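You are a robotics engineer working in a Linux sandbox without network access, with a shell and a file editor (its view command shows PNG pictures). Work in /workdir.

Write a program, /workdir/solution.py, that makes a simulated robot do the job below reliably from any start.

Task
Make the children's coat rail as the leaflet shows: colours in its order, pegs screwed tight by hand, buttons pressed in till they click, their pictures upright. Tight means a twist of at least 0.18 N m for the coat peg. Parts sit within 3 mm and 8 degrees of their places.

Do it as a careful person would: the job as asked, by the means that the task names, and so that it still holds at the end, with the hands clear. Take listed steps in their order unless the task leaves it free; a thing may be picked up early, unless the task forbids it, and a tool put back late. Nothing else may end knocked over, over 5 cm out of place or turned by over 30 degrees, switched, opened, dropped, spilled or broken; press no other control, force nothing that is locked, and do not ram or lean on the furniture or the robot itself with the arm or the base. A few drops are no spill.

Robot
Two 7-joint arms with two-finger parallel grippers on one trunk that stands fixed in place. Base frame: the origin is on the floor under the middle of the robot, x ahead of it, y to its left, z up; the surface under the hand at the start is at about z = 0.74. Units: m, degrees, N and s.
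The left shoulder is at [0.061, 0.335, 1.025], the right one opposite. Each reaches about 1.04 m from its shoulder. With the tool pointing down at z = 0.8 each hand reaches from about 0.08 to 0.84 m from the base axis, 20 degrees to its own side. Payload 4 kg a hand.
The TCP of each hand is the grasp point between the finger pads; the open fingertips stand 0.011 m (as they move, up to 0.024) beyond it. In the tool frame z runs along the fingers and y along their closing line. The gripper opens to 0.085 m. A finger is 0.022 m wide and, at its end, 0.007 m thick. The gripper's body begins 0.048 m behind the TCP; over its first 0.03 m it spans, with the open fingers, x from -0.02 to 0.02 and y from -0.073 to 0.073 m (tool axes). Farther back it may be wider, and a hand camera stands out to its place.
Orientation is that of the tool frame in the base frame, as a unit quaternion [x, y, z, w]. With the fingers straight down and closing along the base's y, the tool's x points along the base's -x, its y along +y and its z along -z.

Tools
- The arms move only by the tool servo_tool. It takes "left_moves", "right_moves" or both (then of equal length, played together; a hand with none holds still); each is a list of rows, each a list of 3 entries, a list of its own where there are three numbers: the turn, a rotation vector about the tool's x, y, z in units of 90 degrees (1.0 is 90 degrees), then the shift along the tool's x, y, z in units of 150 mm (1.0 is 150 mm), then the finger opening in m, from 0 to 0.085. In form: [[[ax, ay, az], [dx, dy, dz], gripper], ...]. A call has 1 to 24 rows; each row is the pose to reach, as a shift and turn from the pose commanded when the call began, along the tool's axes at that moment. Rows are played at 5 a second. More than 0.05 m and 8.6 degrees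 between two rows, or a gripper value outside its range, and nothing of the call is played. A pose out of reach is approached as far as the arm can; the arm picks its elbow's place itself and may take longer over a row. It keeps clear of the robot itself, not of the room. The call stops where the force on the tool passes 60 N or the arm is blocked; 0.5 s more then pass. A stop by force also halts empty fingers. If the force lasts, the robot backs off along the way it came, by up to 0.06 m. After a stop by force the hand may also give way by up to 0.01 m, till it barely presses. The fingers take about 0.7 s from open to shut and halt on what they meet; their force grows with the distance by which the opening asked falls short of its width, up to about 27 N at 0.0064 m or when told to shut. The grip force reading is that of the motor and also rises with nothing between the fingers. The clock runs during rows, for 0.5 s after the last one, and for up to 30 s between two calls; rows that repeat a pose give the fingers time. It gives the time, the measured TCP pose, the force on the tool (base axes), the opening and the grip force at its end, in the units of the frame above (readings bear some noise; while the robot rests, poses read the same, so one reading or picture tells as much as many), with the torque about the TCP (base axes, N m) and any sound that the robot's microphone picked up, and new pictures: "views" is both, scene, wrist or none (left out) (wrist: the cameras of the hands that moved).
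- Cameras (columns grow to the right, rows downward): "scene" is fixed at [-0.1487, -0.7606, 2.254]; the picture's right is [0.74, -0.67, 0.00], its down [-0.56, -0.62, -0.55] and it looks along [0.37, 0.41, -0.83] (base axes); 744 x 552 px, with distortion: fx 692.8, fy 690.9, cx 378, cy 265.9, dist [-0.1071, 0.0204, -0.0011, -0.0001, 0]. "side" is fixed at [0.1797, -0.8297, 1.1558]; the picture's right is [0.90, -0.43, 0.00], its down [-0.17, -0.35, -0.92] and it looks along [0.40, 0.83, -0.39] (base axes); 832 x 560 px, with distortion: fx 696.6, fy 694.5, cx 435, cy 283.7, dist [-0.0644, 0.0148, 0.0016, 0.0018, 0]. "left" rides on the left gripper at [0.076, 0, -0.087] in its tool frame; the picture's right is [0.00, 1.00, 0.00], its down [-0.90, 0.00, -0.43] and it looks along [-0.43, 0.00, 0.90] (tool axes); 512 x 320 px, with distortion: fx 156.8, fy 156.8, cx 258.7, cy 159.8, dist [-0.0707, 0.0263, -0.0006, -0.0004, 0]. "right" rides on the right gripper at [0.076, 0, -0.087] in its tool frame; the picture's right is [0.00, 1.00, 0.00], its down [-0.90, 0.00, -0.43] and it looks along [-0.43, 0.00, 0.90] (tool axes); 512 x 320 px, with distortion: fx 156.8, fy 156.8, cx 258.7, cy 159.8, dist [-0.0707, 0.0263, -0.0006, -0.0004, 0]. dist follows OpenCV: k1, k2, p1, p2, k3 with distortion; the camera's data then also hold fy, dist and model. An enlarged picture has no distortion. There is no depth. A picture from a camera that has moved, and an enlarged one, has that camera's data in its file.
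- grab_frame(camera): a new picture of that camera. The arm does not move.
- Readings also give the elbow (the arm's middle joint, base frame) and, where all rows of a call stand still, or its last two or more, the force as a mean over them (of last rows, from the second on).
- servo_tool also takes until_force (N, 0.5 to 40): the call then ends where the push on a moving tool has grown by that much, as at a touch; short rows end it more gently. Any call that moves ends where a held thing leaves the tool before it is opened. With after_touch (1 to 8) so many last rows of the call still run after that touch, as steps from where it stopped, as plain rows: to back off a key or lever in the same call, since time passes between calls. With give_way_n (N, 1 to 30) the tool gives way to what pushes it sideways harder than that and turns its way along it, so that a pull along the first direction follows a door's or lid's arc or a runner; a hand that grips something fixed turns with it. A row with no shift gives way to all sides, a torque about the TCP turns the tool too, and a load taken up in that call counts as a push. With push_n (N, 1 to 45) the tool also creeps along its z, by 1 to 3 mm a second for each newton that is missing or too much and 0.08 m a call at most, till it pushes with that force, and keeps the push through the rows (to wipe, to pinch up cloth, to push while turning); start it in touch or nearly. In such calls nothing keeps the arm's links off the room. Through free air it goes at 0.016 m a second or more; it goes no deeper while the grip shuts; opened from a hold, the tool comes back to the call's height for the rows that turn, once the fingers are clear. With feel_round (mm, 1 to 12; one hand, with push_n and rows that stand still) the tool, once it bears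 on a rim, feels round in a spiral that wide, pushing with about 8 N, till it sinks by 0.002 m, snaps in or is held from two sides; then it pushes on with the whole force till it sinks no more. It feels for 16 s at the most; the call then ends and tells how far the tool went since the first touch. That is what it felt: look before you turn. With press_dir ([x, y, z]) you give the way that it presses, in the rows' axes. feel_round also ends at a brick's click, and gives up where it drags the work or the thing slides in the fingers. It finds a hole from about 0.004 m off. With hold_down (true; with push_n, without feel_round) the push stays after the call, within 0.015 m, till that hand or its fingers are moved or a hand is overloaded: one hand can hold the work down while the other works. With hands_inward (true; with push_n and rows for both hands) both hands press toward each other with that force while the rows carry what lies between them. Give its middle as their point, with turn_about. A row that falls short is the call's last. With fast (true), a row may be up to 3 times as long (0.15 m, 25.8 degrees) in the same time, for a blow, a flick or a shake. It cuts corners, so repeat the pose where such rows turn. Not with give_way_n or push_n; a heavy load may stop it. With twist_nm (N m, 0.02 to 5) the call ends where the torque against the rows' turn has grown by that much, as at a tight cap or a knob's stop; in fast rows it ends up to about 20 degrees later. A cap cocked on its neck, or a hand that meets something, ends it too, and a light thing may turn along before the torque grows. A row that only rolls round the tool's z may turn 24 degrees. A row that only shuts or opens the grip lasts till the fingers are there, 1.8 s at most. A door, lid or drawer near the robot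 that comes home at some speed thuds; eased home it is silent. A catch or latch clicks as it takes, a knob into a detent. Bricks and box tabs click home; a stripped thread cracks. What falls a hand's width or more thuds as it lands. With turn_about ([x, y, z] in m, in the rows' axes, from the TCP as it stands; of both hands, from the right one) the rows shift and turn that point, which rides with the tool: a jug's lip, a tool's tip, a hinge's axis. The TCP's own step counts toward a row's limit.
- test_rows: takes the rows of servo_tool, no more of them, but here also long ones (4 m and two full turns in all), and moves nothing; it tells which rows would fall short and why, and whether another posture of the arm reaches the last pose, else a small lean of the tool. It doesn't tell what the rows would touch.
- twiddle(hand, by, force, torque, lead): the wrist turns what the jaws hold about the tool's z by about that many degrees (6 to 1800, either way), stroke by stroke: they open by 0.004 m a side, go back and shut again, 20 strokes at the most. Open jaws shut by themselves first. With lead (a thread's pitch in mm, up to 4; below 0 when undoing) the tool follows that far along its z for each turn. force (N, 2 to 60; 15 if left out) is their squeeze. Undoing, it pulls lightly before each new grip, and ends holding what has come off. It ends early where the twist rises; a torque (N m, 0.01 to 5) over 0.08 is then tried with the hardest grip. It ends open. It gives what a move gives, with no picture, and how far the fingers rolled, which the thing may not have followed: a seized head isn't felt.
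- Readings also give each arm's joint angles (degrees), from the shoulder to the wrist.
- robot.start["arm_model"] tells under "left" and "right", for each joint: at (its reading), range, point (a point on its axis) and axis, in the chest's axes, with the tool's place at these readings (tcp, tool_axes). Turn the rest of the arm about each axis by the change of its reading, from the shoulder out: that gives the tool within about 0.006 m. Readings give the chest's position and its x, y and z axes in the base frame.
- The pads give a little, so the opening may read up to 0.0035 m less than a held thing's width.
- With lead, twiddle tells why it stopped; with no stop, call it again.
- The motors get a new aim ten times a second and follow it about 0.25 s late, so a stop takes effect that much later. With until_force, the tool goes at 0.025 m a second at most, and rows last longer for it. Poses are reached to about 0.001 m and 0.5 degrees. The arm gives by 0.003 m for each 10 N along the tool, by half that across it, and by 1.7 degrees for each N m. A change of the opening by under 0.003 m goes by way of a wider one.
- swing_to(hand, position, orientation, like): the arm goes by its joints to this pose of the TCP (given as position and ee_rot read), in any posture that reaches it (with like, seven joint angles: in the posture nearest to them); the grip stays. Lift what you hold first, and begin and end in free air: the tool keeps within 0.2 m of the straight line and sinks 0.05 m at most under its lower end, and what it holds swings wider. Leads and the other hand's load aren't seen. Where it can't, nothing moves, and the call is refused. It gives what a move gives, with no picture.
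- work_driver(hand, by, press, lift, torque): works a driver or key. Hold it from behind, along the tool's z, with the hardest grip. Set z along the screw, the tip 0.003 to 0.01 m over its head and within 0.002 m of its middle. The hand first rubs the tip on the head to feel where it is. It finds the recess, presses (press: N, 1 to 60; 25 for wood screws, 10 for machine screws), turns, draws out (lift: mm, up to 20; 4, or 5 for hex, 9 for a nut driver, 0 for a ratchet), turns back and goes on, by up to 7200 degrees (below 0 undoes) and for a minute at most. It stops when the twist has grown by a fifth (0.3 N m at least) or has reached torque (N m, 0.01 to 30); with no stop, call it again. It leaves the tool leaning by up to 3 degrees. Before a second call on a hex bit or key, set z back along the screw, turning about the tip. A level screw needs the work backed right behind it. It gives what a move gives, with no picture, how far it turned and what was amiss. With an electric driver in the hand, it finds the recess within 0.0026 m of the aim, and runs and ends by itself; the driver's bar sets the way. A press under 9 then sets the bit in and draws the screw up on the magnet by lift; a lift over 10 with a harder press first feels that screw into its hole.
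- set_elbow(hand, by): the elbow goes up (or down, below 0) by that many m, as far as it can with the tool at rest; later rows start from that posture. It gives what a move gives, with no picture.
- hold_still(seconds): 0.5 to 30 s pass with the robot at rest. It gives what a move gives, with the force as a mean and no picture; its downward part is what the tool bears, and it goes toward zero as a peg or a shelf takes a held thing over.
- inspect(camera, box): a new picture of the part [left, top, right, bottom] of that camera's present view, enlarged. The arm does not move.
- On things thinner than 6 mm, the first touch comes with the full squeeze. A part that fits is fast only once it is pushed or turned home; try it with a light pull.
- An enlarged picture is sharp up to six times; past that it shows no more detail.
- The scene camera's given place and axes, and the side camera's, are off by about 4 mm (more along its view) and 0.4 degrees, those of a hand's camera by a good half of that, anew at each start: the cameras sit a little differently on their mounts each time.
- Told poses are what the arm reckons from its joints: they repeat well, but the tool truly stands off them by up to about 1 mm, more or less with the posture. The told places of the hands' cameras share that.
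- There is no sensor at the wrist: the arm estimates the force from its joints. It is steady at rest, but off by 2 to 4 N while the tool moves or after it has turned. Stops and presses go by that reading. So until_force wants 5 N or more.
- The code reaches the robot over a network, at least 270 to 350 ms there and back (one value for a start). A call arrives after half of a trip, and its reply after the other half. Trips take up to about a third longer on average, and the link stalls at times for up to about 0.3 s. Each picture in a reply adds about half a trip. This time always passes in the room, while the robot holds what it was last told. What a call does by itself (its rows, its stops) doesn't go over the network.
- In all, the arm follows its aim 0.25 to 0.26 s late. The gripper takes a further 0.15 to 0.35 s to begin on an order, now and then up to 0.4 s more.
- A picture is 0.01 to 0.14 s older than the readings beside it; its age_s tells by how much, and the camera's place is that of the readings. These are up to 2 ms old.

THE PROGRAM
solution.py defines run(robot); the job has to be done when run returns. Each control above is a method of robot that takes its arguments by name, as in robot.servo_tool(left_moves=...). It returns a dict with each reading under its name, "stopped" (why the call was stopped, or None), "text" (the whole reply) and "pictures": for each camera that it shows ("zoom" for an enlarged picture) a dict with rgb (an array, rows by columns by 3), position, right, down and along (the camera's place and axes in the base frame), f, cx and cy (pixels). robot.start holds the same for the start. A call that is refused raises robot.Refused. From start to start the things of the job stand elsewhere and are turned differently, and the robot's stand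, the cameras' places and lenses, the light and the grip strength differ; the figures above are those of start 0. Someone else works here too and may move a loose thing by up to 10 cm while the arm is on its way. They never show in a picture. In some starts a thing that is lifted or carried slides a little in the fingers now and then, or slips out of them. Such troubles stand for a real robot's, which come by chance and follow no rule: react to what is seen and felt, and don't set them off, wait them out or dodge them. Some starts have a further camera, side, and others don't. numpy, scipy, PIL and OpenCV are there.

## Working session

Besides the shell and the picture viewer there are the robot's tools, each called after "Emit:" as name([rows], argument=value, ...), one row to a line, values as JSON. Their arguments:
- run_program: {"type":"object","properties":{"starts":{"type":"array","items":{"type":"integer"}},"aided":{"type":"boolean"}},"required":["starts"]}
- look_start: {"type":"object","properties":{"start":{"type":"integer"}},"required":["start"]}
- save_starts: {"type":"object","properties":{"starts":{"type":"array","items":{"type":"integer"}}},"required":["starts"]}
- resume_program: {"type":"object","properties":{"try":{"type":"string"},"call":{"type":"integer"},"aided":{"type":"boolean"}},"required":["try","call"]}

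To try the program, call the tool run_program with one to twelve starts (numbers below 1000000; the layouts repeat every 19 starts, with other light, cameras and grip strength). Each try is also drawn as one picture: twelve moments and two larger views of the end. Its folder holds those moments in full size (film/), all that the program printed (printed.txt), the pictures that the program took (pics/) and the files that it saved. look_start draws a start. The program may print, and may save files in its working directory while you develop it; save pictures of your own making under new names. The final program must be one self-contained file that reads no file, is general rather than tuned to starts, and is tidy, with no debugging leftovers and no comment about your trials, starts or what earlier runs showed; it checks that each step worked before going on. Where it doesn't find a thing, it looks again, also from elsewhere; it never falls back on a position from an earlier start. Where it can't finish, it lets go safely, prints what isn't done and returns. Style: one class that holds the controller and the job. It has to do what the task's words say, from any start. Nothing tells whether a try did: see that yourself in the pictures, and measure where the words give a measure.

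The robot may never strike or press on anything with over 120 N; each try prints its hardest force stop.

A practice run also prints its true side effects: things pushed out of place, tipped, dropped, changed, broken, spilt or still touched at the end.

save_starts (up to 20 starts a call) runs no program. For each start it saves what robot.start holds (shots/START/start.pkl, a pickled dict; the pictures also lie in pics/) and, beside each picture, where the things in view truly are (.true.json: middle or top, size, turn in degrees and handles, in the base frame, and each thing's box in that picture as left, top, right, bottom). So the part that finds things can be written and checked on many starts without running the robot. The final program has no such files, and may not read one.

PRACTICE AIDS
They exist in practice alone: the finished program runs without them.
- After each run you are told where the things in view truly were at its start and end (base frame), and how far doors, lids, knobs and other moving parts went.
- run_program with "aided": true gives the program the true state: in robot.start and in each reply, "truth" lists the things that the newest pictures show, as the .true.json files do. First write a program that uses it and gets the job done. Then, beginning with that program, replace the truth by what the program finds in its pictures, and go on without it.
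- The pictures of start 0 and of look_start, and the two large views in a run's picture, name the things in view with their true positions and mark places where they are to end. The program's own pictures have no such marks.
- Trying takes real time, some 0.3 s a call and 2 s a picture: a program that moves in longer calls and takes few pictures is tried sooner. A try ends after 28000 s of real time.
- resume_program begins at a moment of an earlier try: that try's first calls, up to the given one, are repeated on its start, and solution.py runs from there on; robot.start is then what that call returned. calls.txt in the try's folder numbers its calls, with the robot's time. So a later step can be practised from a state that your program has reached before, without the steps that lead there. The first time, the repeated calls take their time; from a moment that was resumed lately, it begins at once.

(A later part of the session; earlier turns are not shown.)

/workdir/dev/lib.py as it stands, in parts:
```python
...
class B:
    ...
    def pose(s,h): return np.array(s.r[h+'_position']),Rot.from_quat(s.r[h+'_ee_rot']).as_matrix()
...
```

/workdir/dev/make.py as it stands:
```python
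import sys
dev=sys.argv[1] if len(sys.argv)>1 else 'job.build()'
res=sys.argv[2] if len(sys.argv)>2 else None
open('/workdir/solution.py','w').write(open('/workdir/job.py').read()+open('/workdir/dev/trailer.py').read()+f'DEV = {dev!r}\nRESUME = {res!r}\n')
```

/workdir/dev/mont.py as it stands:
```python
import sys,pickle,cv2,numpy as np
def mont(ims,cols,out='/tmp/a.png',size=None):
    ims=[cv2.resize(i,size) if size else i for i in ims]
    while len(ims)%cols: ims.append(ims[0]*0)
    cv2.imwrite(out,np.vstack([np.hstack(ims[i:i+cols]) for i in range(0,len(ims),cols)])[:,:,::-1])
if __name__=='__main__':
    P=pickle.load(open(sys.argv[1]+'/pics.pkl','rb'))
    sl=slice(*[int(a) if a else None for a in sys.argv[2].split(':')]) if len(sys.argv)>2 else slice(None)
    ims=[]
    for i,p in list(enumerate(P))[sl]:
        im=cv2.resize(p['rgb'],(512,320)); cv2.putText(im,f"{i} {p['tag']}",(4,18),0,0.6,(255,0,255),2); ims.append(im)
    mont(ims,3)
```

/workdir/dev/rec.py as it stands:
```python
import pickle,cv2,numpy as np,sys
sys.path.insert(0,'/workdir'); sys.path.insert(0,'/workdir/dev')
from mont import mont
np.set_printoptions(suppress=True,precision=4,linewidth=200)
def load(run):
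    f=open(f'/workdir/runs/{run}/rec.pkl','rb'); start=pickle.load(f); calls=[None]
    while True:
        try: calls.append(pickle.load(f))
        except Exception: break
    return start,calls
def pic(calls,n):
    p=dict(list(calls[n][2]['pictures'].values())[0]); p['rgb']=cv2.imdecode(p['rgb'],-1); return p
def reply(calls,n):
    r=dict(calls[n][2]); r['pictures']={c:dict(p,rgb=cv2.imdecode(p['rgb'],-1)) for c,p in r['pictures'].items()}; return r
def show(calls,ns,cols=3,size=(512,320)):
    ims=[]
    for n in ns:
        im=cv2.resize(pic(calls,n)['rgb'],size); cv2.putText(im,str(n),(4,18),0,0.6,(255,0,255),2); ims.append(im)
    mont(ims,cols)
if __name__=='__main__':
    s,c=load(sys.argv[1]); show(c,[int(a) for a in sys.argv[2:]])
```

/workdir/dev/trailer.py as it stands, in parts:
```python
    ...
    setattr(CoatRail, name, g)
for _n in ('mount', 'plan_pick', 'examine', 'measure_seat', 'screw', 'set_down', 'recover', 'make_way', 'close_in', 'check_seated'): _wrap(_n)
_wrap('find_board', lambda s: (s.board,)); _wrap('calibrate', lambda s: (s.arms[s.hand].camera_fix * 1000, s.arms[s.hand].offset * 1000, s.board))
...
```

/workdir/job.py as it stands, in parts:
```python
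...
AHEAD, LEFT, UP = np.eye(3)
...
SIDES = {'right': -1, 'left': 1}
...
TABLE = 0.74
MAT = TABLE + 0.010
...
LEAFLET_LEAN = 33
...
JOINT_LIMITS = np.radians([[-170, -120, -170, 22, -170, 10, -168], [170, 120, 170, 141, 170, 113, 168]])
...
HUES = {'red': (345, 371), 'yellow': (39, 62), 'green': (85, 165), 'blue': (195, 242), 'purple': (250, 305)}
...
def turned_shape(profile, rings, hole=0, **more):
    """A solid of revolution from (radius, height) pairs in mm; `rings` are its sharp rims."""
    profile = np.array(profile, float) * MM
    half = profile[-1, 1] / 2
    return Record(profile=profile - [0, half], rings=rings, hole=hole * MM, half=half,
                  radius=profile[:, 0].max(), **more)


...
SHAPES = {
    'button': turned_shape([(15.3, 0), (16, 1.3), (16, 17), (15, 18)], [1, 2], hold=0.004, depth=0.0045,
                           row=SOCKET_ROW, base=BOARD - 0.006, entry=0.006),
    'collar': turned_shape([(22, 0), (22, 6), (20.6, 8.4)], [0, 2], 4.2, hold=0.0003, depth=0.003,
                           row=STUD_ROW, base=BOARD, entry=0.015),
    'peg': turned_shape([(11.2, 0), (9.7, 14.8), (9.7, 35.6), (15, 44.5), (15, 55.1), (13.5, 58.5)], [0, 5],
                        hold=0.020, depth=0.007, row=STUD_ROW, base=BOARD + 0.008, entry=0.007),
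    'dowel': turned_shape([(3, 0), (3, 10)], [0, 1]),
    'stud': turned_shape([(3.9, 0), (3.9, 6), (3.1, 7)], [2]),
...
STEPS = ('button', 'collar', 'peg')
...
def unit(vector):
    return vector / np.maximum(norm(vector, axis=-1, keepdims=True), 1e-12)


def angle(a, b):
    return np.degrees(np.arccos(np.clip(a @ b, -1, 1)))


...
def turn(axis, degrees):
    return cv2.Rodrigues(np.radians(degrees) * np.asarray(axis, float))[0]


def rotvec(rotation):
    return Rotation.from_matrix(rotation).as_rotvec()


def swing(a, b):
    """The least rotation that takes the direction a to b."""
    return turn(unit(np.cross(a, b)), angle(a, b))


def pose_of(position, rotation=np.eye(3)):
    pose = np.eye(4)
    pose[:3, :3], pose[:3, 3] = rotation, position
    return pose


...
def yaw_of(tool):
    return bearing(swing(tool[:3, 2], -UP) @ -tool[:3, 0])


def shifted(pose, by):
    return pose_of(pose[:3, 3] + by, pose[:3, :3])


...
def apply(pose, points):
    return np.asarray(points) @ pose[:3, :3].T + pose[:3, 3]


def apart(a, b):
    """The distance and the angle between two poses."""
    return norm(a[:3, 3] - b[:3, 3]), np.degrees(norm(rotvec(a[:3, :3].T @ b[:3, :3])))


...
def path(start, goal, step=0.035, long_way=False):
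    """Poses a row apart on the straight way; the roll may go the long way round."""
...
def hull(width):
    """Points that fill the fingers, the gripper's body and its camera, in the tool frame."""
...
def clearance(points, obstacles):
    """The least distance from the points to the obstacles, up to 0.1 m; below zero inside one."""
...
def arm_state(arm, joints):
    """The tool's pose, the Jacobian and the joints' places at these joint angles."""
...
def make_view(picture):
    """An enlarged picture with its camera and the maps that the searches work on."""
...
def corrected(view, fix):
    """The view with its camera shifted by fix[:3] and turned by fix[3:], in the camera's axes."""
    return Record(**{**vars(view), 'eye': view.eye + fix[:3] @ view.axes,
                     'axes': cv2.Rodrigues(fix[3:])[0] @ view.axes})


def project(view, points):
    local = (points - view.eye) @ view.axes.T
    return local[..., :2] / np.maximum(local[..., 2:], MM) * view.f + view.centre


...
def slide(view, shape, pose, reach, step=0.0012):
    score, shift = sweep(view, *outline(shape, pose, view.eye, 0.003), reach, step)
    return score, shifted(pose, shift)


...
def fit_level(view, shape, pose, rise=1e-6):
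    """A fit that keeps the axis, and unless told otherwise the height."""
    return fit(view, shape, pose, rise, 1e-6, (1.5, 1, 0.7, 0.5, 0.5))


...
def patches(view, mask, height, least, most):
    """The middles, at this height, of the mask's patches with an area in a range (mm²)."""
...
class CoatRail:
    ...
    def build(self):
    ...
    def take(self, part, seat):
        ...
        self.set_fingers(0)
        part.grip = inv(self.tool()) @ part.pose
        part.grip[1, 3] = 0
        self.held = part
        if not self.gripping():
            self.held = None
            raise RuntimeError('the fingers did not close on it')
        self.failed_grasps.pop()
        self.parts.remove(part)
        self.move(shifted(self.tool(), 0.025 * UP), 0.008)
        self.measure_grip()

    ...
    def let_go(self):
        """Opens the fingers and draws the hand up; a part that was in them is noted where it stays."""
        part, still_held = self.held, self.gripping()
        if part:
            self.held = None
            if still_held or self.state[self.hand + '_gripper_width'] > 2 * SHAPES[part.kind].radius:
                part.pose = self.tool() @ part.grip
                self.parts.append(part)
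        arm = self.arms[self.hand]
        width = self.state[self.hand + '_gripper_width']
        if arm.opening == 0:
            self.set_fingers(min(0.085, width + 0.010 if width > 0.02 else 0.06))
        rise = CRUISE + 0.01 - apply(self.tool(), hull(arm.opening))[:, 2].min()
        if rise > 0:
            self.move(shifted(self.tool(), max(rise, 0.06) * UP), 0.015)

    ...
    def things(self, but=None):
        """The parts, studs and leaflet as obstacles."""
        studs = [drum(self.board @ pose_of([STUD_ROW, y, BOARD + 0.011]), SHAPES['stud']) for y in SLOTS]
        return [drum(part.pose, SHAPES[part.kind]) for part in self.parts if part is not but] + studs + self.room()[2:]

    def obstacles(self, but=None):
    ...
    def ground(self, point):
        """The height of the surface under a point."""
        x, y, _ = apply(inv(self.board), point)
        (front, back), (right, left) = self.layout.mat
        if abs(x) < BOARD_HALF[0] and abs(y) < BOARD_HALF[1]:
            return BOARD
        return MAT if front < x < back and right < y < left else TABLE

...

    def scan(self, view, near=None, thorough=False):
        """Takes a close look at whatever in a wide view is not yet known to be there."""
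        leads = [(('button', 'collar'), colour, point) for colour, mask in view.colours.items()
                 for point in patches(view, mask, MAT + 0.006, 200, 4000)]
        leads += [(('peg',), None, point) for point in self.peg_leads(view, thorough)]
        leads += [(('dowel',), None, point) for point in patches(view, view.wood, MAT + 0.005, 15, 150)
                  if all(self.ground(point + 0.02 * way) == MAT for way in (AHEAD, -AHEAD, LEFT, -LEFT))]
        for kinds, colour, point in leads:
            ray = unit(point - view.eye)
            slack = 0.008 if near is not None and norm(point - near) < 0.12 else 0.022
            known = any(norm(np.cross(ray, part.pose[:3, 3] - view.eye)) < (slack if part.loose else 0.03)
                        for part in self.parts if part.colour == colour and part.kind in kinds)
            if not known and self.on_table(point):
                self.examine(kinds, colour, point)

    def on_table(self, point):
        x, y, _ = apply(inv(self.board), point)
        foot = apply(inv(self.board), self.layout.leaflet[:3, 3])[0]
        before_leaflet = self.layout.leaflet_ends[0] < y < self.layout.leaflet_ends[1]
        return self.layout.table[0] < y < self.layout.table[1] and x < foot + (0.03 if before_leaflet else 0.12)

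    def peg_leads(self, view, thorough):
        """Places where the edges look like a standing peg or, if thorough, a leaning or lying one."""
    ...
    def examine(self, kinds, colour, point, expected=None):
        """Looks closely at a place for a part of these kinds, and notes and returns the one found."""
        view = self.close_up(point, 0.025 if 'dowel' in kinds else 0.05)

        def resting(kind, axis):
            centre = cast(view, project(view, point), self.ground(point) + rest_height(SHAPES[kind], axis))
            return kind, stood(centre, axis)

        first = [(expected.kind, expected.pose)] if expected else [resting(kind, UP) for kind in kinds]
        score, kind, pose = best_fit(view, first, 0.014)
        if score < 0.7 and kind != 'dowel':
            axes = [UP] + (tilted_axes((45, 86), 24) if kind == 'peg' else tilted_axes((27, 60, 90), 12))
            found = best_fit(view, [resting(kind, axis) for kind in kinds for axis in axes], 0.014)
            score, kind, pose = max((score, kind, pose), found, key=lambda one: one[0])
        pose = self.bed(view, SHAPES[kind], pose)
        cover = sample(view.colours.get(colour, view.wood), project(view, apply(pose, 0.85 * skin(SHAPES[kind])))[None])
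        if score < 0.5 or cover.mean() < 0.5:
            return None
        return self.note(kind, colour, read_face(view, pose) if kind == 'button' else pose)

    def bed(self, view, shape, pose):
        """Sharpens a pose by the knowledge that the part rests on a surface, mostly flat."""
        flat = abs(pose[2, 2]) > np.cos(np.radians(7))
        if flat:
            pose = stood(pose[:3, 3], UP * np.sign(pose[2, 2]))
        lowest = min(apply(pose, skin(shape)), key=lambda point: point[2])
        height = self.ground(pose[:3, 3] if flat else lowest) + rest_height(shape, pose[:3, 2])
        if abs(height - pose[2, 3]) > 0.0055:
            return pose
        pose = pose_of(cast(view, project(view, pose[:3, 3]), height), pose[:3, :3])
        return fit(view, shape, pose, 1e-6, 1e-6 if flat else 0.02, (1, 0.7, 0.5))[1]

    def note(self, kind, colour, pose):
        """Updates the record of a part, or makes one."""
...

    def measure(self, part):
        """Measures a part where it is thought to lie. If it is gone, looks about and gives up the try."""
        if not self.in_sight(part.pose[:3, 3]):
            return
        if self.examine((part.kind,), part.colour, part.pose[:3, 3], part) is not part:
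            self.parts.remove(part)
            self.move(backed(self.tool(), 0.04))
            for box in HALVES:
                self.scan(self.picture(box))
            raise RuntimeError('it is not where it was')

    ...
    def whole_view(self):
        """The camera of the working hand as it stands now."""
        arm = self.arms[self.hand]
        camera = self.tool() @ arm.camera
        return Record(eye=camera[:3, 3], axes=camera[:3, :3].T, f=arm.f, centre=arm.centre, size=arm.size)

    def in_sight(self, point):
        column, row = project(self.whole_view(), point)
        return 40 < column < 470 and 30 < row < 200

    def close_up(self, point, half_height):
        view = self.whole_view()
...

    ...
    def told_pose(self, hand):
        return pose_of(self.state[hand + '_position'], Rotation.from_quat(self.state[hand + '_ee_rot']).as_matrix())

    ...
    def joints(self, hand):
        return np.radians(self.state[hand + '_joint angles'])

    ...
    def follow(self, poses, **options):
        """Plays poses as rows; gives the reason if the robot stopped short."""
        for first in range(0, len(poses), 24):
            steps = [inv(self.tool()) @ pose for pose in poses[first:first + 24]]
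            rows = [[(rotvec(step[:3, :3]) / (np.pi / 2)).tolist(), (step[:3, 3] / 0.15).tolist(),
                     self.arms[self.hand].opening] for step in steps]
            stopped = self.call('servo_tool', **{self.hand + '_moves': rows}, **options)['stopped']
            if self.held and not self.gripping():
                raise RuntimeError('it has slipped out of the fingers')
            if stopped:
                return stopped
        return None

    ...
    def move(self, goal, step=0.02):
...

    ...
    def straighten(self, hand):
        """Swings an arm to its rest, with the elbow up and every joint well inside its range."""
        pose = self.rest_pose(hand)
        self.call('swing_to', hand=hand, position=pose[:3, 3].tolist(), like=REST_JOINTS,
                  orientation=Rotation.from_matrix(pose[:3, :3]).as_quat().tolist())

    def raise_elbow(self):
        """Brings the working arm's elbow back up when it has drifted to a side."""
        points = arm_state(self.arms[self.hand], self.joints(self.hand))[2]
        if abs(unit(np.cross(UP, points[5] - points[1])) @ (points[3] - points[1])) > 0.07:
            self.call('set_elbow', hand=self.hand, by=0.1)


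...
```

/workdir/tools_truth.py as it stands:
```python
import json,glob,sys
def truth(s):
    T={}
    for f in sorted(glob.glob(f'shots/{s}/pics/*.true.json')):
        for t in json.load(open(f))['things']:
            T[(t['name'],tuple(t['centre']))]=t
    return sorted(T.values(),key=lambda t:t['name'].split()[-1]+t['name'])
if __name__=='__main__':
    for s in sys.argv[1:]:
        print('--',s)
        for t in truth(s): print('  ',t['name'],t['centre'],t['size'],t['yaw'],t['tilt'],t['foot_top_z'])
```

```bash
cd /workdir && python3 - <<'E'
s=open('job.py').read()
s=s.replace("self.parts.remove(part)","self.forget(part)")
s=s.replace('''    def measure(self, part):
        """Measures a part where''','''    def forget(self, part):
        self.parts = [other for other in self.parts if other is not part]

    def measure(self, part):
        """Measures a part where''')
open('job.py','w').write(s)
E
cat > dev/mock.py <<'E'
"""Offline check of the planner: ideal robot, perception replaced by the truth."""
import sys,pickle,time,importlib,numpy as np
sys.path.insert(0,'/workdir')
import job; from job import *
from tools_truth import truth
np.set_printoptions(suppress=True,precision=3,linewidth=200)
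def emulate(arm,q,goal,n=3):
    for _ in range(n):
        tool,J,pts=arm_state(arm,q)
        e=np.r_[goal[:3,3]-tool[:3,3],rotvec(goal[:3,:3]@tool[:3,:3].T)]
        q=q+J.T@np.linalg.solve(J@J.T+1e-6*np.eye(6),e)
    return q
def world(s):
    T=truth(s); b=[t for t in T if 'board' in t['name']][0]['centre']; board=pose_of([b[0],b[1],0]); parts=[]
    for t in T:
        kind=t['name'].split()[-1]
        if kind not in STEPS: continue
        c=np.array(t['centre']); x,y=c[0]-b[0],c[1]-b[1]; axis=UP
        if t['tilt']>1:
            out=min([(abs(x+.105),-AHEAD),(abs(x-.193),AHEAD),(abs(y+.4),-LEFT),(abs(y-.4),LEFT)],key=lambda a:a[0])[1]
            axis=np.cos(np.radians(t['tilt']))*UP+np.sin(np.radians(t['tilt']))*out
            if t['tilt']==90: axis=unit(np.array([.08,-.99,0]))
        else: c[2]=(MAT if c[2]-SHAPES[kind].half>.745 else TABLE)+SHAPES[kind].half
        a=np.radians(t['yaw']+90)
        parts.append(Record(kind=kind,colour=None if kind=='peg' else t['name'].split()[0],pose=pose_of(c,swing(UP,axis)@turn(UP,t['yaw']+90)),loose=True,grip=None))
    for y in (-.21,-.14,-.07,.14,.21): parts.append(Record(kind='dowel',colour=None,pose=board@pose_of([.131,y,MAT+.005]),loose=False,grip=None))
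    return board,parts
class Robot:
    class Refused(Exception): pass
    def __init__(s,n): s.start=pickle.load(open(f'/workdir/shots/{n}/start.pkl','rb'))
class Mock(CoatRail):
    verbose=False
    def __init__(s,n):
        super().__init__(Robot(n)); s.n=n; s.t=0; s.calls=0; s.events=[]; s.worst=1
        s.board,s.parts=world(n)
        s.layout=Record(mat=np.array([[-.105,.193],[-.399,.399]]),table=[-.595,.633],leaflet_ends=[-.23,.2],leaflet=s.board@pose_of([.225,0,TABLE],turn(LEFT,LEAFLET_LEAN)))
        s.order=list(HUES)
    def put(s,hand,q):
        tool=arm_state(s.arms[hand],q)[0]
        s.state.update({hand+'_position':tool[:3,3],hand+'_ee_rot':Rotation.from_matrix(tool[:3,:3]).as_quat(),hand+'_joint angles':np.degrees(q)})
    def call(s,control,**a):
        s.calls+=1; s.t+=.9; h=a.get('hand',s.hand); arm=s.arms[h]; q=s.joints(h)
        if control=='swing_to':
            s.put(h,emulate(arm,np.radians([-12,4,-12,116,1,60,134]),pose_of(a['position'],Rotation.from_quat(a['orientation']).as_matrix()),8)); s.t+=4
        elif control=='set_elbow':
            goal=s.tool(h); z0=arm_state(arm,q)[2][3][2]; s.t+=2
            for _ in range(60):
                _,J,p=arm_state(arm,q); n=np.linalg.svd(J)[2][-1]*.02
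                c=max((emulate(arm,q+k*n,goal,1) for k in (1,-1)),key=lambda q:arm_state(arm,q)[2][3][2]); z=arm_state(arm,c)[2][3][2]
                if z<=p[3][2]+1e-5 or z>z0+a['by'] or (c<JOINT_LIMITS[0]).any() or (c>JOINT_LIMITS[1]).any(): break
                q=c
            s.put(h,q)
        elif control=='servo_tool':
            start=s.tool(h); last=start
            for r,d,g in a[h+'_moves']:
                goal=start@pose_of(np.array(d)*.15,Rotation.from_rotvec(np.array(r)*np.pi/2).as_matrix())
                dd,da=apart(last,goal); assert dd<.05 and da<8.6,(dd,da); last=goal; s.t+=.2
                q=emulate(arm,q,goal)
                if (q<JOINT_LIMITS[0]-.06).any() or (q>JOINT_LIMITS[1]+.06).any(): s.ev('LIMIT',np.degrees(q).round())
                if g>0: s.state[h+'_gripper_width']=g
                elif s.target is not None: s.state[h+'_gripper_width']=2*SHAPES[s.target.kind].radius
                cloud=s.cloud() if s.held else hull(s.state[h+'_gripper_width'])
                c=clearance(apply(goal,cloud),[o for o in s.obstacles(s.target)]) if not s.contact else 1
                if c<-.002: s.ev('HIT',round(c,4),goal[:3,3],sys._getframe(2).f_code.co_name,sys._getframe(4).f_code.co_name)
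            s.put(h,q)
        return {'stopped':None}
    target=None; contact=False
    def ev(s,*a):
        if not s.events or s.events[-1][0]!=a[0] or a[0] not in('HIT','LIMIT'): s.events.append(a)
    def get_ready(s):
        for h in SIDES: s.straighten(h)
    def plan_pick(s,part,seat):
        t=time.process_time(); p=super().plan_pick(part,seat); t=time.process_time()-t; s.t+=t; s.target=part
        s.ev('pick',(part.colour or '')[:3]+part.kind[:3],None if p is None else f"{p.hand[0]} {'D' if p.direct else 's'} lean{angle(p.tool[:3,2],-UP):.0f} pitch{angle(p.grip[:3,2],-UP):.0f} yaw{yaw_of(p.tool):.0f} c{p.cost:.1f}",f'{t:.0f}s',part.pose[:3,3])
        return p
    def picture(s,box): s.t+=.7
    def scan(s,*a,**k): pass
    def search(s,e): pass
    def measure(s,part):
        s.t+=.7
        if not s.in_sight(part.pose[:3,3]): s.ev('unseen',project(s.whole_view(),part.pose[:3,3]))
    def measure_grip(s): s.t+=.7
    def measure_seat(s,k,seat): s.t+=.7; return seat
    def check_seated(s,part,seat): s.t+=.7
    def screw(s): s.t+=120; return True
    def insert(s,seat,tool):
        super().insert(seat,tool); s.contact=False
    def settle(s,goal):
        s.contact=s.held is not None; super().settle(goal)
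    def press_home(s,part,tool,feel): s.contact=True; s.move(tool); return True
    def lower(s,most): s.contact=True; s.move(shifted(s.tool(),-(most-.002)*UP)); s.contact=False; return True
if __name__=='__main__':
    v='-v' in sys.argv
    for n in [int(a) for a in sys.argv[1:] if a!='-v']:
        m=Mock(n); t=time.time(); m.build()
        picks=[e for e in m.events if e[0]=='pick']
        print('##',n,'picks',len(picks),'calls',m.calls,'sim',round(m.t),'cpu',round(time.time()-t),flush=True)
        for e in m.events:
            if v or e[0]!='pick' or e[2] is None or float(e[3][:-1])>4: print('   ',*e)
E
timeout 550 python3 dev/mock.py 0 -v
```

```text
The rail is finished.
## 0 picks 21 calls 271 sim 1236 cpu 17
    pick redbut r s lean0 pitch0 yaw-45 c10.0 0s [ 0.615 -0.353  0.759]
    pick redbut l D lean0 pitch0 yaw45 c0.7 0s [ 0.388 -0.     0.749]
    pick yelbut r D lean0 pitch0 yaw0 c1.1 0s [ 0.428 -0.308  0.749]
    pick grebut r D lean0 pitch0 yaw-45 c0.1 0s [ 0.593 -0.3    0.759]
    pick blubut r D lean0 pitch0 yaw-120 c1.0 0s [ 0.662 -0.281  0.759]
    pick purbut r s lean0 pitch90 yaw-85 c23.2 1s [ 0.477 -0.434  0.756]
    pick purbut l s lean35 pitch55 yaw90 c13.3 0s [ 0.388 -0.     0.756]
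    pick purbut r D lean0 pitch0 yaw-45 c0.4 0s [0.388 0.    0.749]
    pick redcol l D lean0 pitch0 yaw75 c0.2 0s [0.582 0.257 0.754]
    pick yelcol l D lean0 pitch0 yaw150 c0.7 0s [0.675 0.232 0.754]
    pick grecol l s lean18 pitch18 yaw-15 c12.8 0s [0.732 0.034 0.754]
    pick grecol r D lean0 pitch0 yaw-45 c0.0 0s [0.388 0.    0.744]
    pick blucol l D lean0 pitch0 yaw45 c1.1 0s [0.663 0.065 0.754]
    pick purcol l s lean12 pitch12 yaw61 c11.9 2s [0.678 0.392 0.752]
    pick purcol r D lean0 pitch0 yaw-45 c0.0 0s [0.388 0.    0.744]
    pick peg l D lean0 pitch0 yaw15 c1.2 0s [0.736 0.229 0.779]
    pick peg l D lean0 pitch0 yaw45 c0.3 0s [0.664 0.13  0.779]
    pick peg r D lean0 pitch0 yaw-45 c0.8 0s [ 0.661 -0.054  0.779]
    pick peg r s lean12 pitch12 yaw0 c11.3 0s [ 0.734 -0.171  0.779]
    pick peg r D lean0 pitch0 yaw-45 c0.0 0s [ 0.388 -0.     0.769]
    pick peg r D lean0 pitch0 yaw-45 c0.0 0s [ 0.655 -0.215  0.779]
```

```bash
cd /workdir && (timeout 560 python3 dev/mock.py 1 2 3 4 5 6 7 8 9 > /tmp/m1.txt 2>&1 & timeout 560 python3 dev/mock.py 10 11 12 13 14 15 16 17 18 > /tmp/m2.txt 2>&1; wait); cat /tmp/m1.txt /tmp/m2.txt | cut -c1-170
```

```text
The rail is finished.
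## 1 picks 22 calls 278 sim 1250 cpu 17
The rail is finished.
## 2 picks 22 calls 278 sim 1263 cpu 20
    HIT -0.0032 [ 0.781 -0.206  0.811] traverse take
The rail is finished.
## 3 picks 18 calls 230 sim 1142 cpu 14
The rail is finished.
## 4 picks 18 calls 224 sim 1107 cpu 12
The rail is finished.
## 5 picks 23 calls 286 sim 1266 cpu 25
The rail is finished.
## 6 picks 19 calls 241 sim 1169 cpu 15
The rail is finished.
## 7 picks 22 calls 277 sim 1242 cpu 16
The rail is finished.
## 8 picks 23 calls 287 sim 1253 cpu 15
The rail is finished.
## 9 picks 17 calls 214 sim 1083 cpu 13
The rail is finished.
## 10 picks 21 calls 263 sim 1215 cpu 15
The rail is finished.
## 11 picks 22 calls 279 sim 1256 cpu 22
The rail is finished.
## 12 picks 24 calls 303 sim 1316 cpu 24
The rail is finished.
## 13 picks 23 calls 288 sim 1272 cpu 20
The rail is finished.
## 14 picks 19 calls 240 sim 1166 cpu 15
The rail is finished.
## 15 picks 22 calls 275 sim 1240 cpu 21
The rail is finished.
## 16 picks 21 calls 269 sim 1252 cpu 18
The rail is finished.
## 17 picks 20 calls 246 sim 1147 cpu 15
The rail is finished.
## 18 picks 24 calls 301 sim 1298 cpu 18
```

```bash
cd /workdir; timeout 200 python3 dev/mock.py 2 16 -v | cut -c1-120
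```

```text
The rail is finished.
## 2 picks 22 calls 278 sim 1265 cpu 25
    pick redbut r s lean12 pitch18 yaw-76 c11.2 1s [ 0.644 -0.374  0.755]
    pick redbut l D lean0 pitch0 yaw-0 c0.7 0s [ 0.388 -0.     0.749]
    pick yelbut r s lean0 pitch0 yaw-60 c10.1 0s [ 0.535 -0.233  0.759]
    pick yelbut l D lean0 pitch0 yaw-165 c1.0 0s [ 0.388 -0.     0.749]
    pick grebut r D lean0 pitch0 yaw-60 c0.5 0s [ 0.605 -0.24   0.759]
    pick blubut r s lean33 pitch68 yaw180 c16.8 2s [ 0.765 -0.264  0.756]
    pick blubut r D lean0 pitch0 yaw-45 c0.2 0s [ 0.338 -0.     0.749]
    pick purbut r D lean0 pitch0 yaw0 c0.8 0s [ 0.572 -0.352  0.759]
    pick redcol l D lean0 pitch0 yaw0 c0.9 1s [0.723 0.387 0.754]
    pick yelcol l D lean0 pitch0 yaw45 c0.0 1s [0.622 0.381 0.754]
    pick grecol r D lean0 pitch0 yaw-45 c0.0 1s [0.418 0.153 0.744]
    pick blucol l D lean0 pitch0 yaw45 c0.6 1s [0.681 0.103 0.754]
    pick purcol l D lean0 pitch0 yaw45 c0.0 0s [0.632 0.486 0.744]
    pick peg l s lean12 pitch12 yaw0 c11.7 0s [0.752 0.254 0.779]
    pick peg l D lean0 pitch0 yaw45 c0.0 0s [0.388 0.    0.769]
    pick peg l s lean12 pitch12 yaw0 c11.4 0s [0.742 0.168 0.779]
    pick peg r D lean0 pitch0 yaw-45 c0.0 0s [0.388 0.    0.769]
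    pick peg r D lean0 pitch0 yaw-45 c0.9 1s [ 0.685 -0.073  0.779]
    pick peg r s lean12 pitch12 yaw0 c11.4 0s [ 0.729 -0.126  0.779]
    pick peg r D lean0 pitch0 yaw-45 c0.0 1s [ 0.388 -0.     0.769]
    pick peg r s lean18 pitch18 yaw0 c17.3 1s [ 0.786 -0.206  0.769]
    HIT -0.0032 [ 0.781 -0.206  0.811] traverse take
    pick peg l D lean0 pitch0 yaw45 c0.0 0s [ 0.388 -0.     0.769]
The rail is finished.
## 16 picks 21 calls 269 sim 1254 cpu 23
    pick redbut r s lean0 pitch0 yaw-75 c10.2 0s [ 0.634 -0.386  0.749]
    pick redbut l D lean0 pitch0 yaw60 c0.4 0s [ 0.388 -0.     0.749]
    pick yelbut l D lean26 pitch0 yaw60 c1.4 0s [ 0.447 -0.228  0.754]
    pick grebut r D lean0 pitch0 yaw-45 c0.5 0s [ 0.593 -0.25   0.759]
    pick blubut r D lean0 pitch0 yaw0 c0.9 0s [ 0.694 -0.303  0.759]
    pick purbut r s lean12 pitch24 yaw-77 c11.4 1s [ 0.558 -0.373  0.756]
    pick purbut r D lean0 pitch0 yaw180 c0.9 0s [ 0.388 -0.     0.749]
    pick redcol l D lean0 pitch0 yaw45 c0.0 0s [0.3   0.206 0.744]
    pick yelcol l D lean0 pitch0 yaw45 c0.0 0s [0.629 0.303 0.754]
    pick grecol l D lean0 pitch0 yaw45 c0.0 0s [0.521 0.336 0.754]
    pick blucol l D lean0 pitch0 yaw45 c0.0 0s [0.636 0.399 0.754]
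    pick purcol l D lean0 pitch0 yaw45 c0.0 0s [0.469 0.417 0.754]
    pick peg l s lean12 pitch12 yaw0 c11.2 1s [0.746 0.238 0.779]
    pick peg l D lean0 pitch0 yaw45 c0.0 1s [0.388 0.    0.769]
    pick peg l s lean43 pitch90 yaw0 c31.7 1s [0.781 0.159 0.769]
    pick peg r s lean35 pitch55 yaw-90 c13.3 0s [0.388 0.    0.755]
    pick peg l D lean0 pitch0 yaw45 c0.0 1s [ 0.388 -0.     0.769]
    pick peg r D lean0 pitch0 yaw-45 c1.0 1s [ 0.669 -0.034  0.779]
    pick peg r s lean12 pitch12 yaw0 c11.4 0s [ 0.719 -0.106  0.779]
    pick peg r D lean0 pitch0 yaw-45 c0.0 1s [ 0.388 -0.     0.769]
    pick peg r D lean0 pitch0 yaw-45 c0.1 0s [ 0.663 -0.182  0.779]
```

```bash
cd /workdir && cat > /tmp/t.py <<'E'
import sys; sys.path.insert(0,'dev')
from rec import *
from job import *
s,c=load('009_start0')
fix={'right':(np.array([-1.3631,-2.0673,6.9495,1.7331,-0.1899,-0.8401])/1000,np.array([-1.9008,0.9098,0.5894])/1000),'left':(np.array([-0.1525,-1.9215,0.6299,0.9165,-4.6742,-1.9329])/1000,np.array([-4.1869,1.4222,0.4894])/1000)}
V=[]
for n,y in ((97,-.084),(98,.127),(104,-.224),(105,-.154),(106,-.084),(120,-.155),(121,-.225),(127,.196),(128,-.083),(131,.196)):
    h=c[n][1]['camera']; v=make_view(pic(c,n)); v.eye+=fix[h][1]; V.append((corrected(v,fix[h][0]),y))
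for r in (2.6,3,3.3):
  for hh in (8,9,10,11):
    for ch in (0,0.7):
      sh=turned_shape([(r,0),(r,hh-ch),(r-ch,hh)],[2]) if ch else turned_shape([(r,0),(r,hh)],[1])
      sc=[]
      for v,y in V:
        p=pose_of([.69,y,MAT+sh.half]); p=slide(v,sh,p,.008,.0007)[1]; sc.append(fit_level(v,sh,p)[0])
      print(r,hh,ch,np.round(np.mean(sc),2),np.round(np.min(sc),2))
E
python3 /tmp/t.py
```

```text
2.6 8 0 0.41 0.36
2.6 8 0.7 0.39 0.28
2.6 9 0 0.42 0.3
2.6 9 0.7 0.41 0.31
2.6 10 0 0.43 0.37
2.6 10 0.7 0.41 0.28
2.6 11 0 0.43 0.38
2.6 11 0.7 0.41 0.27
3 8 0 0.52 0.41
3 8 0.7 0.47 0.37
3 9 0 0.51 0.42
3 9 0.7 0.48 0.38
3 10 0 0.54 0.42
3 10 0.7 0.49 0.43
3 11 0 0.54 0.43
3 11 0.7 0.48 0.36
3.3 8 0 0.54 0.42
3.3 8 0.7 0.55 0.39
3.3 9 0 0.51 0.45
3.3 9 0.7 0.54 0.4
3.3 10 0 0.53 0.46
3.3 10 0.7 0.55 0.42
3.3 11 0 0.54 0.47
3.3 11 0.7 0.56 0.44
```

```bash
cd /workdir && python3 - <<'E'
s=open('job.py').read()
s=s.replace("'dowel': turned_shape([(3, 0), (3, 10)], [0, 1]),","'dowel': turned_shape([(3.2, 0), (3.2, 10)], [1]),")
old=s[s.index("    def scan(self, view, near=None"):s.index("    def on_table(self")]
new='''    def scan(self, view, near=None, thorough=False):
        """Takes a close look at whatever in a wide view is not yet known to be there."""
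        leads = [(('button', 'collar'), colour, point) for colour, mask in view.colours.items()
                 for point in patches(view, mask, MAT + 0.006, 200, 4000)]
        leads += [(('peg',), None, point) for point in self.peg_leads(view, thorough)]
        for kinds, colour, point in leads:
            ray = unit(point - view.eye)
            slack = 0.008 if near is not None and norm(point - near) < 0.12 else 0.022
            known = any(norm(np.cross(ray, part.pose[:3, 3] - view.eye)) < (slack if part.loose else 0.03)
                        for part in self.parts if part.colour == colour and part.kind in kinds)
            if not known and self.on_table(point):
                self.examine(kinds, colour, point)
        for point in patches(view, view.wood, MAT + 0.005, 15, 150):
            on_mat = all(self.ground(point + 0.02 * way) == MAT for way in (AHEAD, -AHEAD, LEFT, -LEFT))
            if on_mat and clearance(point[None], self.things()) > 0.002:
                self.examine_dowel(point)

'''
s=s.replace(old,new)
s=s.replace("view = self.close_up(point, 0.025 if 'dowel' in kinds else 0.05)","view = self.close_up(point, 0.05)")
s=s.replace("if score < 0.7 and kind != 'dowel':","if score < 0.7:")
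s=s.replace('''    def bed(self, view''','''    def examine_dowel(self, point):
        """Notes one of the pins that stand on the mat, which the fingertips have to miss."""
        view, shape = self.close_up(point, 0.025), SHAPES['dowel']
        score, pose = fit_level(view, shape, slide(view, shape, pose_of(point), 0.006, 0.0007)[1])
        if score > 0.35:
            self.note('dowel', None, pose)

    def bed(self, view''')
open('job.py','w').write(s)
t=open('dev/trailer.py').read()
t=t.replace("'examine', 'measure_seat'","'examine', 'examine_dowel', 'measure_seat'")
open('dev/trailer.py','w').write(t)
E
python3 dev/make.py 'job.build()' && python3 -c "import solution" && rm -f log.txt
```

```text
(no output)
```

Emit:
run_program(starts=[4,0,9], aided=true)

```text
start 4: the program ran to its end; ended at 615 s after 470 calls; force stops 0; side effects: none; picture: runs/010_start4/film.png
truly, at the start (base frame, m): red collar middle [0.672, 0.138, 0.754], turned 162.0 degrees; yellow collar middle [0.643, 0.349, 0.754], turned 114.0 degrees; green collar middle [0.717, 0.369, 0.754], turned 65.0 degrees; blue collar middle [0.678, 0.009, 0.754], turned -154.0 degrees; purple collar middle [0.449, 0.251, 0.751], turned -135.0 degrees; coat peg middle [0.737, 0.254, 0.779], turned 75.0 degrees; red heart button middle [0.611, -0.413, 0.759], turned 53.0 degrees; coat peg middle [0.744, 0.083, 0.779], turned -163.0 degrees; yellow mushroom button middle [0.538, -0.34, 0.759], turned -161.0 degrees; coat peg middle [0.658, -0.097, 0.779], turned -31.0 degrees; green tree button middle [0.593, -0.3, 0.759], turned -80.0 degrees; coat peg middle [0.728, -0.165, 0.779], turned -74.0 degrees; blue boat button middle [0.718, -0.306, 0.759], turned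 -27.0 degrees; coat peg middle [0.692, -0.249, 0.779], turned -179.0 degrees; purple house button middle [0.528, -0.39, 0.759], turned 178.0 degrees; peg board middle [0.563, -0.015, 0.765], turned -90.0 degrees
truly, at the end (base frame, m): red collar middle [0.54, 0.161, 0.77], turned 73.0 degrees; yellow collar middle [0.54, 0.073, 0.77], turned 100.0 degrees; green collar middle [0.541, -0.014, 0.77], turned 79.0 degrees; blue collar middle [0.54, -0.103, 0.77], turned -105.0 degrees; purple collar middle [0.449, 0.251, 0.751], turned -135.0 degrees; coat peg middle [0.737, 0.254, 0.779], turned 75.0 degrees; red heart button middle [0.592, 0.161, 0.769], turned -90.0 degrees; coat peg middle [0.744, 0.083, 0.779], turned -163.0 degrees; yellow mushroom button middle [0.593, 0.073, 0.769], turned -91.0 degrees; coat peg middle [0.658, -0.097, 0.779], turned -31.0 degrees; green tree button middle [0.593, -0.015, 0.769], turned -91.0 degrees; coat peg middle [0.728, -0.165, 0.779], turned -74.0 degrees; blue boat button middle [0.593, -0.103, 0.769], turned -89.0 degrees; coat peg middle [0.692, -0.249, 0.779], turned -179.0 degrees; purple house button middle [0.593, -0.191, 0.769], turned -91.0 degrees; peg board middle [0.564, -0.015, 0.765], turned -90.0 degrees
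purple place, collar: the hand did not get through: it fell short
purple place, collar: the hand did not get through: it fell short
purple place, collar: the hand did not get through: it fell short
purple place, collar: the hand did not get through: it fell short
purple place, collar: the hand did not get through: it fell short
purple place, collar: the hand did not get through: it fell short
purple place, collar: the hand did not get through: it fell short
purple place, collar: the hand did not get through: it fell short
Not done (counted from the left): collar 5, peg 1, peg 2, peg 3, peg 4, peg 5

start 0: the program ran to its end; ended at 475 s after 355 calls; force stops 0; side effects: none; picture: runs/010_start0/film.png
truly, at the start (base frame, m): red collar middle [0.582, 0.257, 0.754], turned 179.0 degrees; yellow collar middle [0.675, 0.232, 0.754], turned -102.0 degrees; green collar middle [0.732, 0.034, 0.754], turned -91.0 degrees; blue collar middle [0.663, 0.065, 0.754], turned -2.0 degrees; purple collar middle [0.678, 0.392, 0.752], turned -179.0 degrees; coat peg middle [0.736, 0.229, 0.779], turned 57.0 degrees; red heart button middle [0.615, -0.353, 0.759], turned 172.0 degrees; coat peg middle [0.664, 0.13, 0.779], turned 110.0 degrees; yellow mushroom button middle [0.428, -0.308, 0.749], turned -27.0 degrees; coat peg middle [0.661, -0.054, 0.779], turned 94.0 degrees; green tree button middle [0.593, -0.3, 0.759], turned -80.0 degrees; coat peg middle [0.734, -0.171, 0.779], turned -120.0 degrees; blue boat button middle [0.662, -0.281, 0.759], turned 125.0 degrees; coat peg middle [0.655, -0.215, 0.779], turned 12.0 degrees; purple house button middle [0.477, -0.434, 0.756], turned 5.0 degrees; peg board middle [0.563, -0.015,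 0.765], turned -90.0 degrees
truly, at the end (base frame, m): red collar middle [0.582, 0.257, 0.754], turned 179.0 degrees; yellow collar middle [0.675, 0.232, 0.754], turned -102.0 degrees; green collar middle [0.732, 0.034, 0.754], turned -91.0 degrees; blue collar middle [0.663, 0.065, 0.754], turned -2.0 degrees; purple collar middle [0.678, 0.392, 0.752], turned -179.0 degrees; coat peg middle [0.736, 0.229, 0.779], turned 57.0 degrees; red heart button middle [0.592, 0.161, 0.769], turned -89.0 degrees; coat peg middle [0.664, 0.13, 0.779], turned 110.0 degrees; yellow mushroom button middle [0.592, 0.073, 0.769], turned -91.0 degrees; coat peg middle [0.661, -0.054, 0.779], turned 94.0 degrees; green tree button middle [0.592, -0.015, 0.769], turned -91.0 degrees; coat peg middle [0.734, -0.171, 0.779], turned -120.0 degrees; blue boat button middle [0.592, -0.103, 0.769], turned -96.0 degrees; coat peg middle [0.655, -0.215, 0.779], turned 12.0 degrees; purple house button middle [0.477, -0.434, 0.756], turned 5.0 degrees; peg board middle [0.563, -0.015, 0.765], turned -90.0 degrees
purple place, button: found no way to grasp it
purple place, button: found no way to grasp it
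purple place, button: found no way to grasp it
purple place, button: found no way to grasp it
purple place, button: found no way to grasp it
purple place, button: found no way to grasp it
purple place, button: found no way to grasp it
purple place, button: found no way to grasp it
Not done (counted from the left): button 5, collar 1, collar 2, collar 3, collar 4, collar 5, peg 1, peg 2, peg 3, peg 4, peg 5

start 9: the program ran to its end; ended at 495 s after 351 calls; force stops 0; side effects: none; picture: runs/010_start9/film.png
truly, at the start (base frame, m): red collar middle [0.38, 0.169, 0.744], turned -112.0 degrees; yellow collar middle [0.509, 0.522, 0.744], turned 81.0 degrees; green collar middle [0.414, 0.04, 0.744], turned 130.0 degrees; blue collar middle [0.449, 0.304, 0.751], turned 11.0 degrees; purple collar middle [0.667, 0.474, 0.744], turned -88.0 degrees; coat peg middle [0.655, 0.236, 0.779], turned 133.0 degrees; red heart button middle [0.633, -0.325, 0.759], turned -65.0 degrees; coat peg middle [0.659, 0.102, 0.779], turned -43.0 degrees; yellow mushroom button middle [0.471, -0.259, 0.759], turned 165.0 degrees; coat peg middle [0.664, -0.005, 0.779], turned -67.0 degrees; green tree button middle [0.593, -0.25, 0.759], turned -80.0 degrees; coat peg middle [0.657, -0.085, 0.779], turned 114.0 degrees; blue boat button middle [0.741, -0.253, 0.759], turned 150.0 degrees; coat peg middle [0.671, -0.151, 0.779], turned -57.0 degrees; purple house button middle [0.561, -0.402, 0.749], turned -143.0 degrees; peg board middle [0.563, 0.035, 0.765], turned -90.0 degrees
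truly, at the end (base frame, m): red collar middle [0.38, 0.169, 0.744], turned -112.0 degrees; yellow collar middle [0.509, 0.522, 0.744], turned 81.0 degrees; green collar middle [0.414, 0.04, 0.744], turned 130.0 degrees; blue collar middle [0.449, 0.304, 0.751], turned 11.0 degrees; purple collar middle [0.667, 0.474, 0.744], turned -88.0 degrees; coat peg middle [0.655, 0.236, 0.779], turned 133.0 degrees; red heart button middle [0.392, -0.215, 0.749], turned -62.0 degrees; coat peg middle [0.659, 0.102, 0.779], turned -43.0 degrees; yellow mushroom button middle [0.592, 0.123, 0.769], turned -96.0 degrees; coat peg middle [0.664, -0.005, 0.779], turned -67.0 degrees; green tree button middle [0.592, 0.035, 0.769], turned -91.0 degrees; coat peg middle [0.657, -0.085, 0.779], turned 114.0 degrees; blue boat button middle [0.592, -0.053, 0.769], turned -90.0 degrees; coat peg middle [0.671, -0.151, 0.779], turned -57.0 degrees; purple house button middle [0.592, -0.141, 0.769], turned -92.0 degrees; peg board middle [0.563, 0.035, 0.765], turned -90.0 degrees
red place, button: it is not where it was
red place, button: the hand did not get through: it fell short
red place, button: the hand did not get through: it fell short
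red place, button: the hand did not get through: it fell short
yellow place, button: the hand did not get through: it fell short
red place, button: the hand did not get through: it fell short
red place, button: the hand did not get through: it fell short
red place, button: the hand did not get through: it fell short
red place, button: the hand did not get through: it fell short
The hand could not withdraw: the hand did not get through: it fell short
Not done (counted from the left): button 1, collar 1, collar 2, collar 3, collar 4, collar 5, peg 1, peg 2, peg 3, peg 4, peg 5
```

```bash
cd /workdir; grep -v "  fit \|examine_dowel" runs/010_start4/log.txt | sed -n '/=== MOUNT button 0/,$p' | cut -c1-210 | awk 'NR<=32'; echo ...;  grep -v "  fit \|examine_dowel" runs/010_start4/log.txt | sed -n '/=== MOUNT collar 4/,$p' | cut -c1-210 | head -20
```

```text
 128   139.9 === MOUNT button 0
 128   139.9 search left <function CoatRail.choose.<locals>.<lambda> at 0x7f886ccf1e40> -> None  cpu0.0
 128   139.9 plan_pick left [red button <[ 613.4 -419.1  759. ] z[-0. -0.  1.] b144.0>] <[595.  155.9 769. ] z[0. 0. 1.] b-0.2> -> {hand=right tool=<[ 613.4 -419.1  782. ] z[ 0.  0. -1.] b135.0> direct=False co
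 132   150.5 examine right (button) red [ 0.6134 -0.4191  0.759 ] [red button <[ 613.5 -418.3  759. ] z[-0.  0.  1.] b144.0>] -> [red button <[ 613.5 -418.3  759. ] z[-0.  0.  1.] b144.0>] cpu0.1
 135   155.6 settle right <[ 613.5 -418.3  812. ] z[ 0. -0. -1.] b135.0> -> None <[ 613.8 -419.3  811.9] z[-0. -0. -1.] b135.2> cpu0.0
 136   155.6 examine right (button) red [ 0.6135 -0.4183  0.759 ] [red button <[ 613.4 -418.3  759. ] z[-0. -0.  1.] b143.0>] -> [red button <[ 613.4 -418.3  759. ] z[-0. -0.  1.] b143.0>] cpu0.1
 139   159.1 settle right <[ 613.4 -418.3  812. ] z[ 0.  0. -1.] b134.0> -> None <[ 613.6 -418.6  812.4] z[ 0.  0. -1.] b134.4> cpu0.0
 139   159.1 close_in right [red button <[ 613.4 -418.3  759. ] z[-0. -0.  1.] b143.0>] {hand=right tool=<[ 613.4 -419.1  782. ] z[ 0.  0. -1.] b135.0> direct=False cost=10.0333} -> True cpu0.2
 143   165.0 measure_grip right -> None <[ 0.2  0.1 22.9] z[ 0. -0. -1.] b-10.3> cpu0.1
 147   172.2 measure_grip right -> None <[ 0.3 -0.9 22.3] z[-0.02 -0.07 -1.  ] b-7.3> cpu0.0
 148   176.3 lower right 0.0263 -> False <[391.3  -0.1 771.7] z[ 0.  0. -1.] b135.1> (0.2000,0.2000,1.9000) cpu0.0
 150   180.1 set_down right -> None cpu0.2
 150   180.1 plan_pick right [red button <[390.5  -0.5 749.3] z[-0.04 -0.06  1.  ] b142.4>] <[595.  155.9 769. ] z[0. 0. 1.] b-0.2> -> {hand=left tool=<[389.6  -1.9 772.3] z[ 0.04  0.06 -1.  ] b-62.4> direct=Tr
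 154   186.8 examine left (button) red [ 0.3905 -0.0005  0.7493] [red button <[391.9   0.2 749. ] z[ 0. -0.  1.] b145.0>] -> [red button <[391.9   0.2 749. ] z[ 0. -0.  1.] b145.0>] cpu0.1
 157   191.8 settle left <[391.9   0.2 802. ] z[-0.  0. -1.] b-59.8> -> None <[392.   -0.1 801.6] z[ 0. -0. -1.] b-60.0> cpu0.0
 158   191.8 examine left (button) red [0.3919 0.0002 0.749 ] [red button <[391.7   0.5 749. ] z[ 0. -0.  1.] b145.0>] -> [red button <[391.7   0.5 749. ] z[ 0. -0.  1.] b145.0>] cpu0.1
 161   195.4 settle left <[391.7   0.5 802. ] z[-0.  0. -1.] b-59.8> -> None <[390.7   0.7 801.8] z[ 0. -0. -1.] b-60.0> cpu0.0
 161   195.4 close_in left [red button <[391.7   0.5 749. ] z[ 0. -0.  1.] b145.0>] {hand=left tool=<[389.6  -1.9 772.3] z[ 0.04  0.06 -1.  ] b-62.4> direct=True cost=1.0928} -> True cpu0.1
 165   201.3 measure_grip left -> None <[-0.6 -0.  24.1] z[ 0.  0. -1.] b155.2> cpu0.1
 170   212.4 measure_seat left button <[595.  155.9 769. ] z[0. 0. 1.] b-0.2> -> <[594.9 156.3 769. ] z[0. 0. 1.] b-0.2> cpu0.0
 171   212.4 measure_grip left -> None <[ 1.1  0.4 22.9] z[ 0.  0. -1.] b155.2> cpu0.1
 174   216.8 settle left <[595.6 155.4 801.9] z[-0.  0. -1.] b155.0> -> None <[595.5 155.  801.4] z[ 0.    0.01 -1.  ] b155.0> cpu0.0
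 175   216.8 measure_grip left -> None <[ 2.   0.6 23. ] z[-0.  0. -1.] b155.2> cpu0.1
 178   220.3 settle left <[596.4 154.9 802. ] z[ 0.  0. -1.] b155.0> -> None <[596.4 154.7 801.3] z[ 0. -0. -1.] b155.0> cpu0.0
 179   220.3    * servo_tool stopped in row 7 (left hand): the force on the tool changed by as much as was asked; the commanded pose now lies on the row's line, as far along as the tool got snap None [  47.   6
 179   222.6 lower left 0.0123 -> True <[596.1 154.8 792.4] z[ 0.  0. -1.] b155.0> (0.4000,0.2000,1.0000) cpu0.0
 179   222.6 press_home left [red button <[391.7   0.5 749. ] z[ 0. -0.  1.] b145.0>] <[596.4 154.9 792. ] z[ 0.  0. -1.] b155.0> -> True <[596.1 154.8 792.4] z[ 0.  0. -1.] b155.0> snap cpu0.0
 182   225.8 check_seated left [red button <[595.3 156.  769. ] z[-0.  0.  1.] b-0.2>] <[594.9 156.3 769. ] z[0. 0. 1.] b-0.2> -> None cpu0.1
 182   225.8 mount left button 0 -> None cpu2.6
 182   225.8 === MOUNT button 1
 182   225.8 search left <function CoatRail.choose.<locals>.<lambda> at 0x7f88828d7c40> -> None  cpu0.0
 183   225.8    * set_elbow None None None [  30.   45.   23.   78.  -18.   60. -159.] [0.5932 0.161  0.8518] 0.0422
...
 461   596.7 === MOUNT collar 4
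 461   596.7 search right <function CoatRail.choose.<locals>.<lambda> at 0x7f886cd1e340> -> None  cpu0.0
 461   596.7 plan_pick right [purple collar <[452.1 245.4 753.4] z[-0.43  0.02  0.9 ] b-0.3>] <[ 541.5 -195.9  770.2] z[0. 0. 1.] b-0.2> -> {hand=right tool=<[443.8 245.8 770.8] z[ 0.43 -0.02 -0.9 ] b160.8> dir
 462   600.7 mount RAISED the hand did not get through: it fell short
 462   600.7 recover right -> None cpu0.0
 462   600.7 === MOUNT collar 4
 462   600.7 search right <function CoatRail.choose.<locals>.<lambda> at 0x7f886cd1e340> -> None  cpu0.0
 462   600.7 plan_pick right [purple collar <[452.1 245.4 753.4] z[-0.43  0.02  0.9 ] b-0.3>] <[ 541.5 -195.9  770.2] z[0. 0. 1.] b-0.2> -> {hand=right tool=<[443.8 245.8 770.8] z[ 0.43 -0.02 -0.9 ] b160.8> dir
 463   602.0 mount RAISED the hand did not get through: it fell short
 463   602.0 recover right -> None cpu0.0
 463   602.0 === MOUNT collar 4
 463   602.0 search right <function CoatRail.choose.<locals>.<lambda> at 0x7f886ccf1e40> -> None  cpu0.0
 463   602.0 plan_pick right [purple collar <[452.1 245.4 753.4] z[-0.43  0.02  0.9 ] b-0.3>] <[ 541.5 -195.9  770.2] z[0. 0. 1.] b-0.2> -> {hand=right tool=<[443.8 245.8 770.8] z[ 0.43 -0.02 -0.9 ] b160.8> dir
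 464   603.4 mount RAISED the hand did not get through: it fell short
 464   603.4 recover right -> None cpu0.0
 464   603.4 === MOUNT collar 4
 464   603.4 search right <function CoatRail.choose.<locals>.<lambda> at 0x7f886ccf1440> -> None  cpu0.0
 464   603.4 plan_pick right [purple collar <[452.1 245.4 753.4] z[-0.43  0.02  0.9 ] b-0.3>] <[ 541.5 -195.9  770.2] z[0. 0. 1.] b-0.2> -> {hand=right tool=<[443.8 245.8 770.8] z[ 0.43 -0.02 -0.9 ] b160.8> dir
 465   604.8 mount RAISED the hand did not get through: it fell short
 465   604.8 recover right -> None cpu0.0
```

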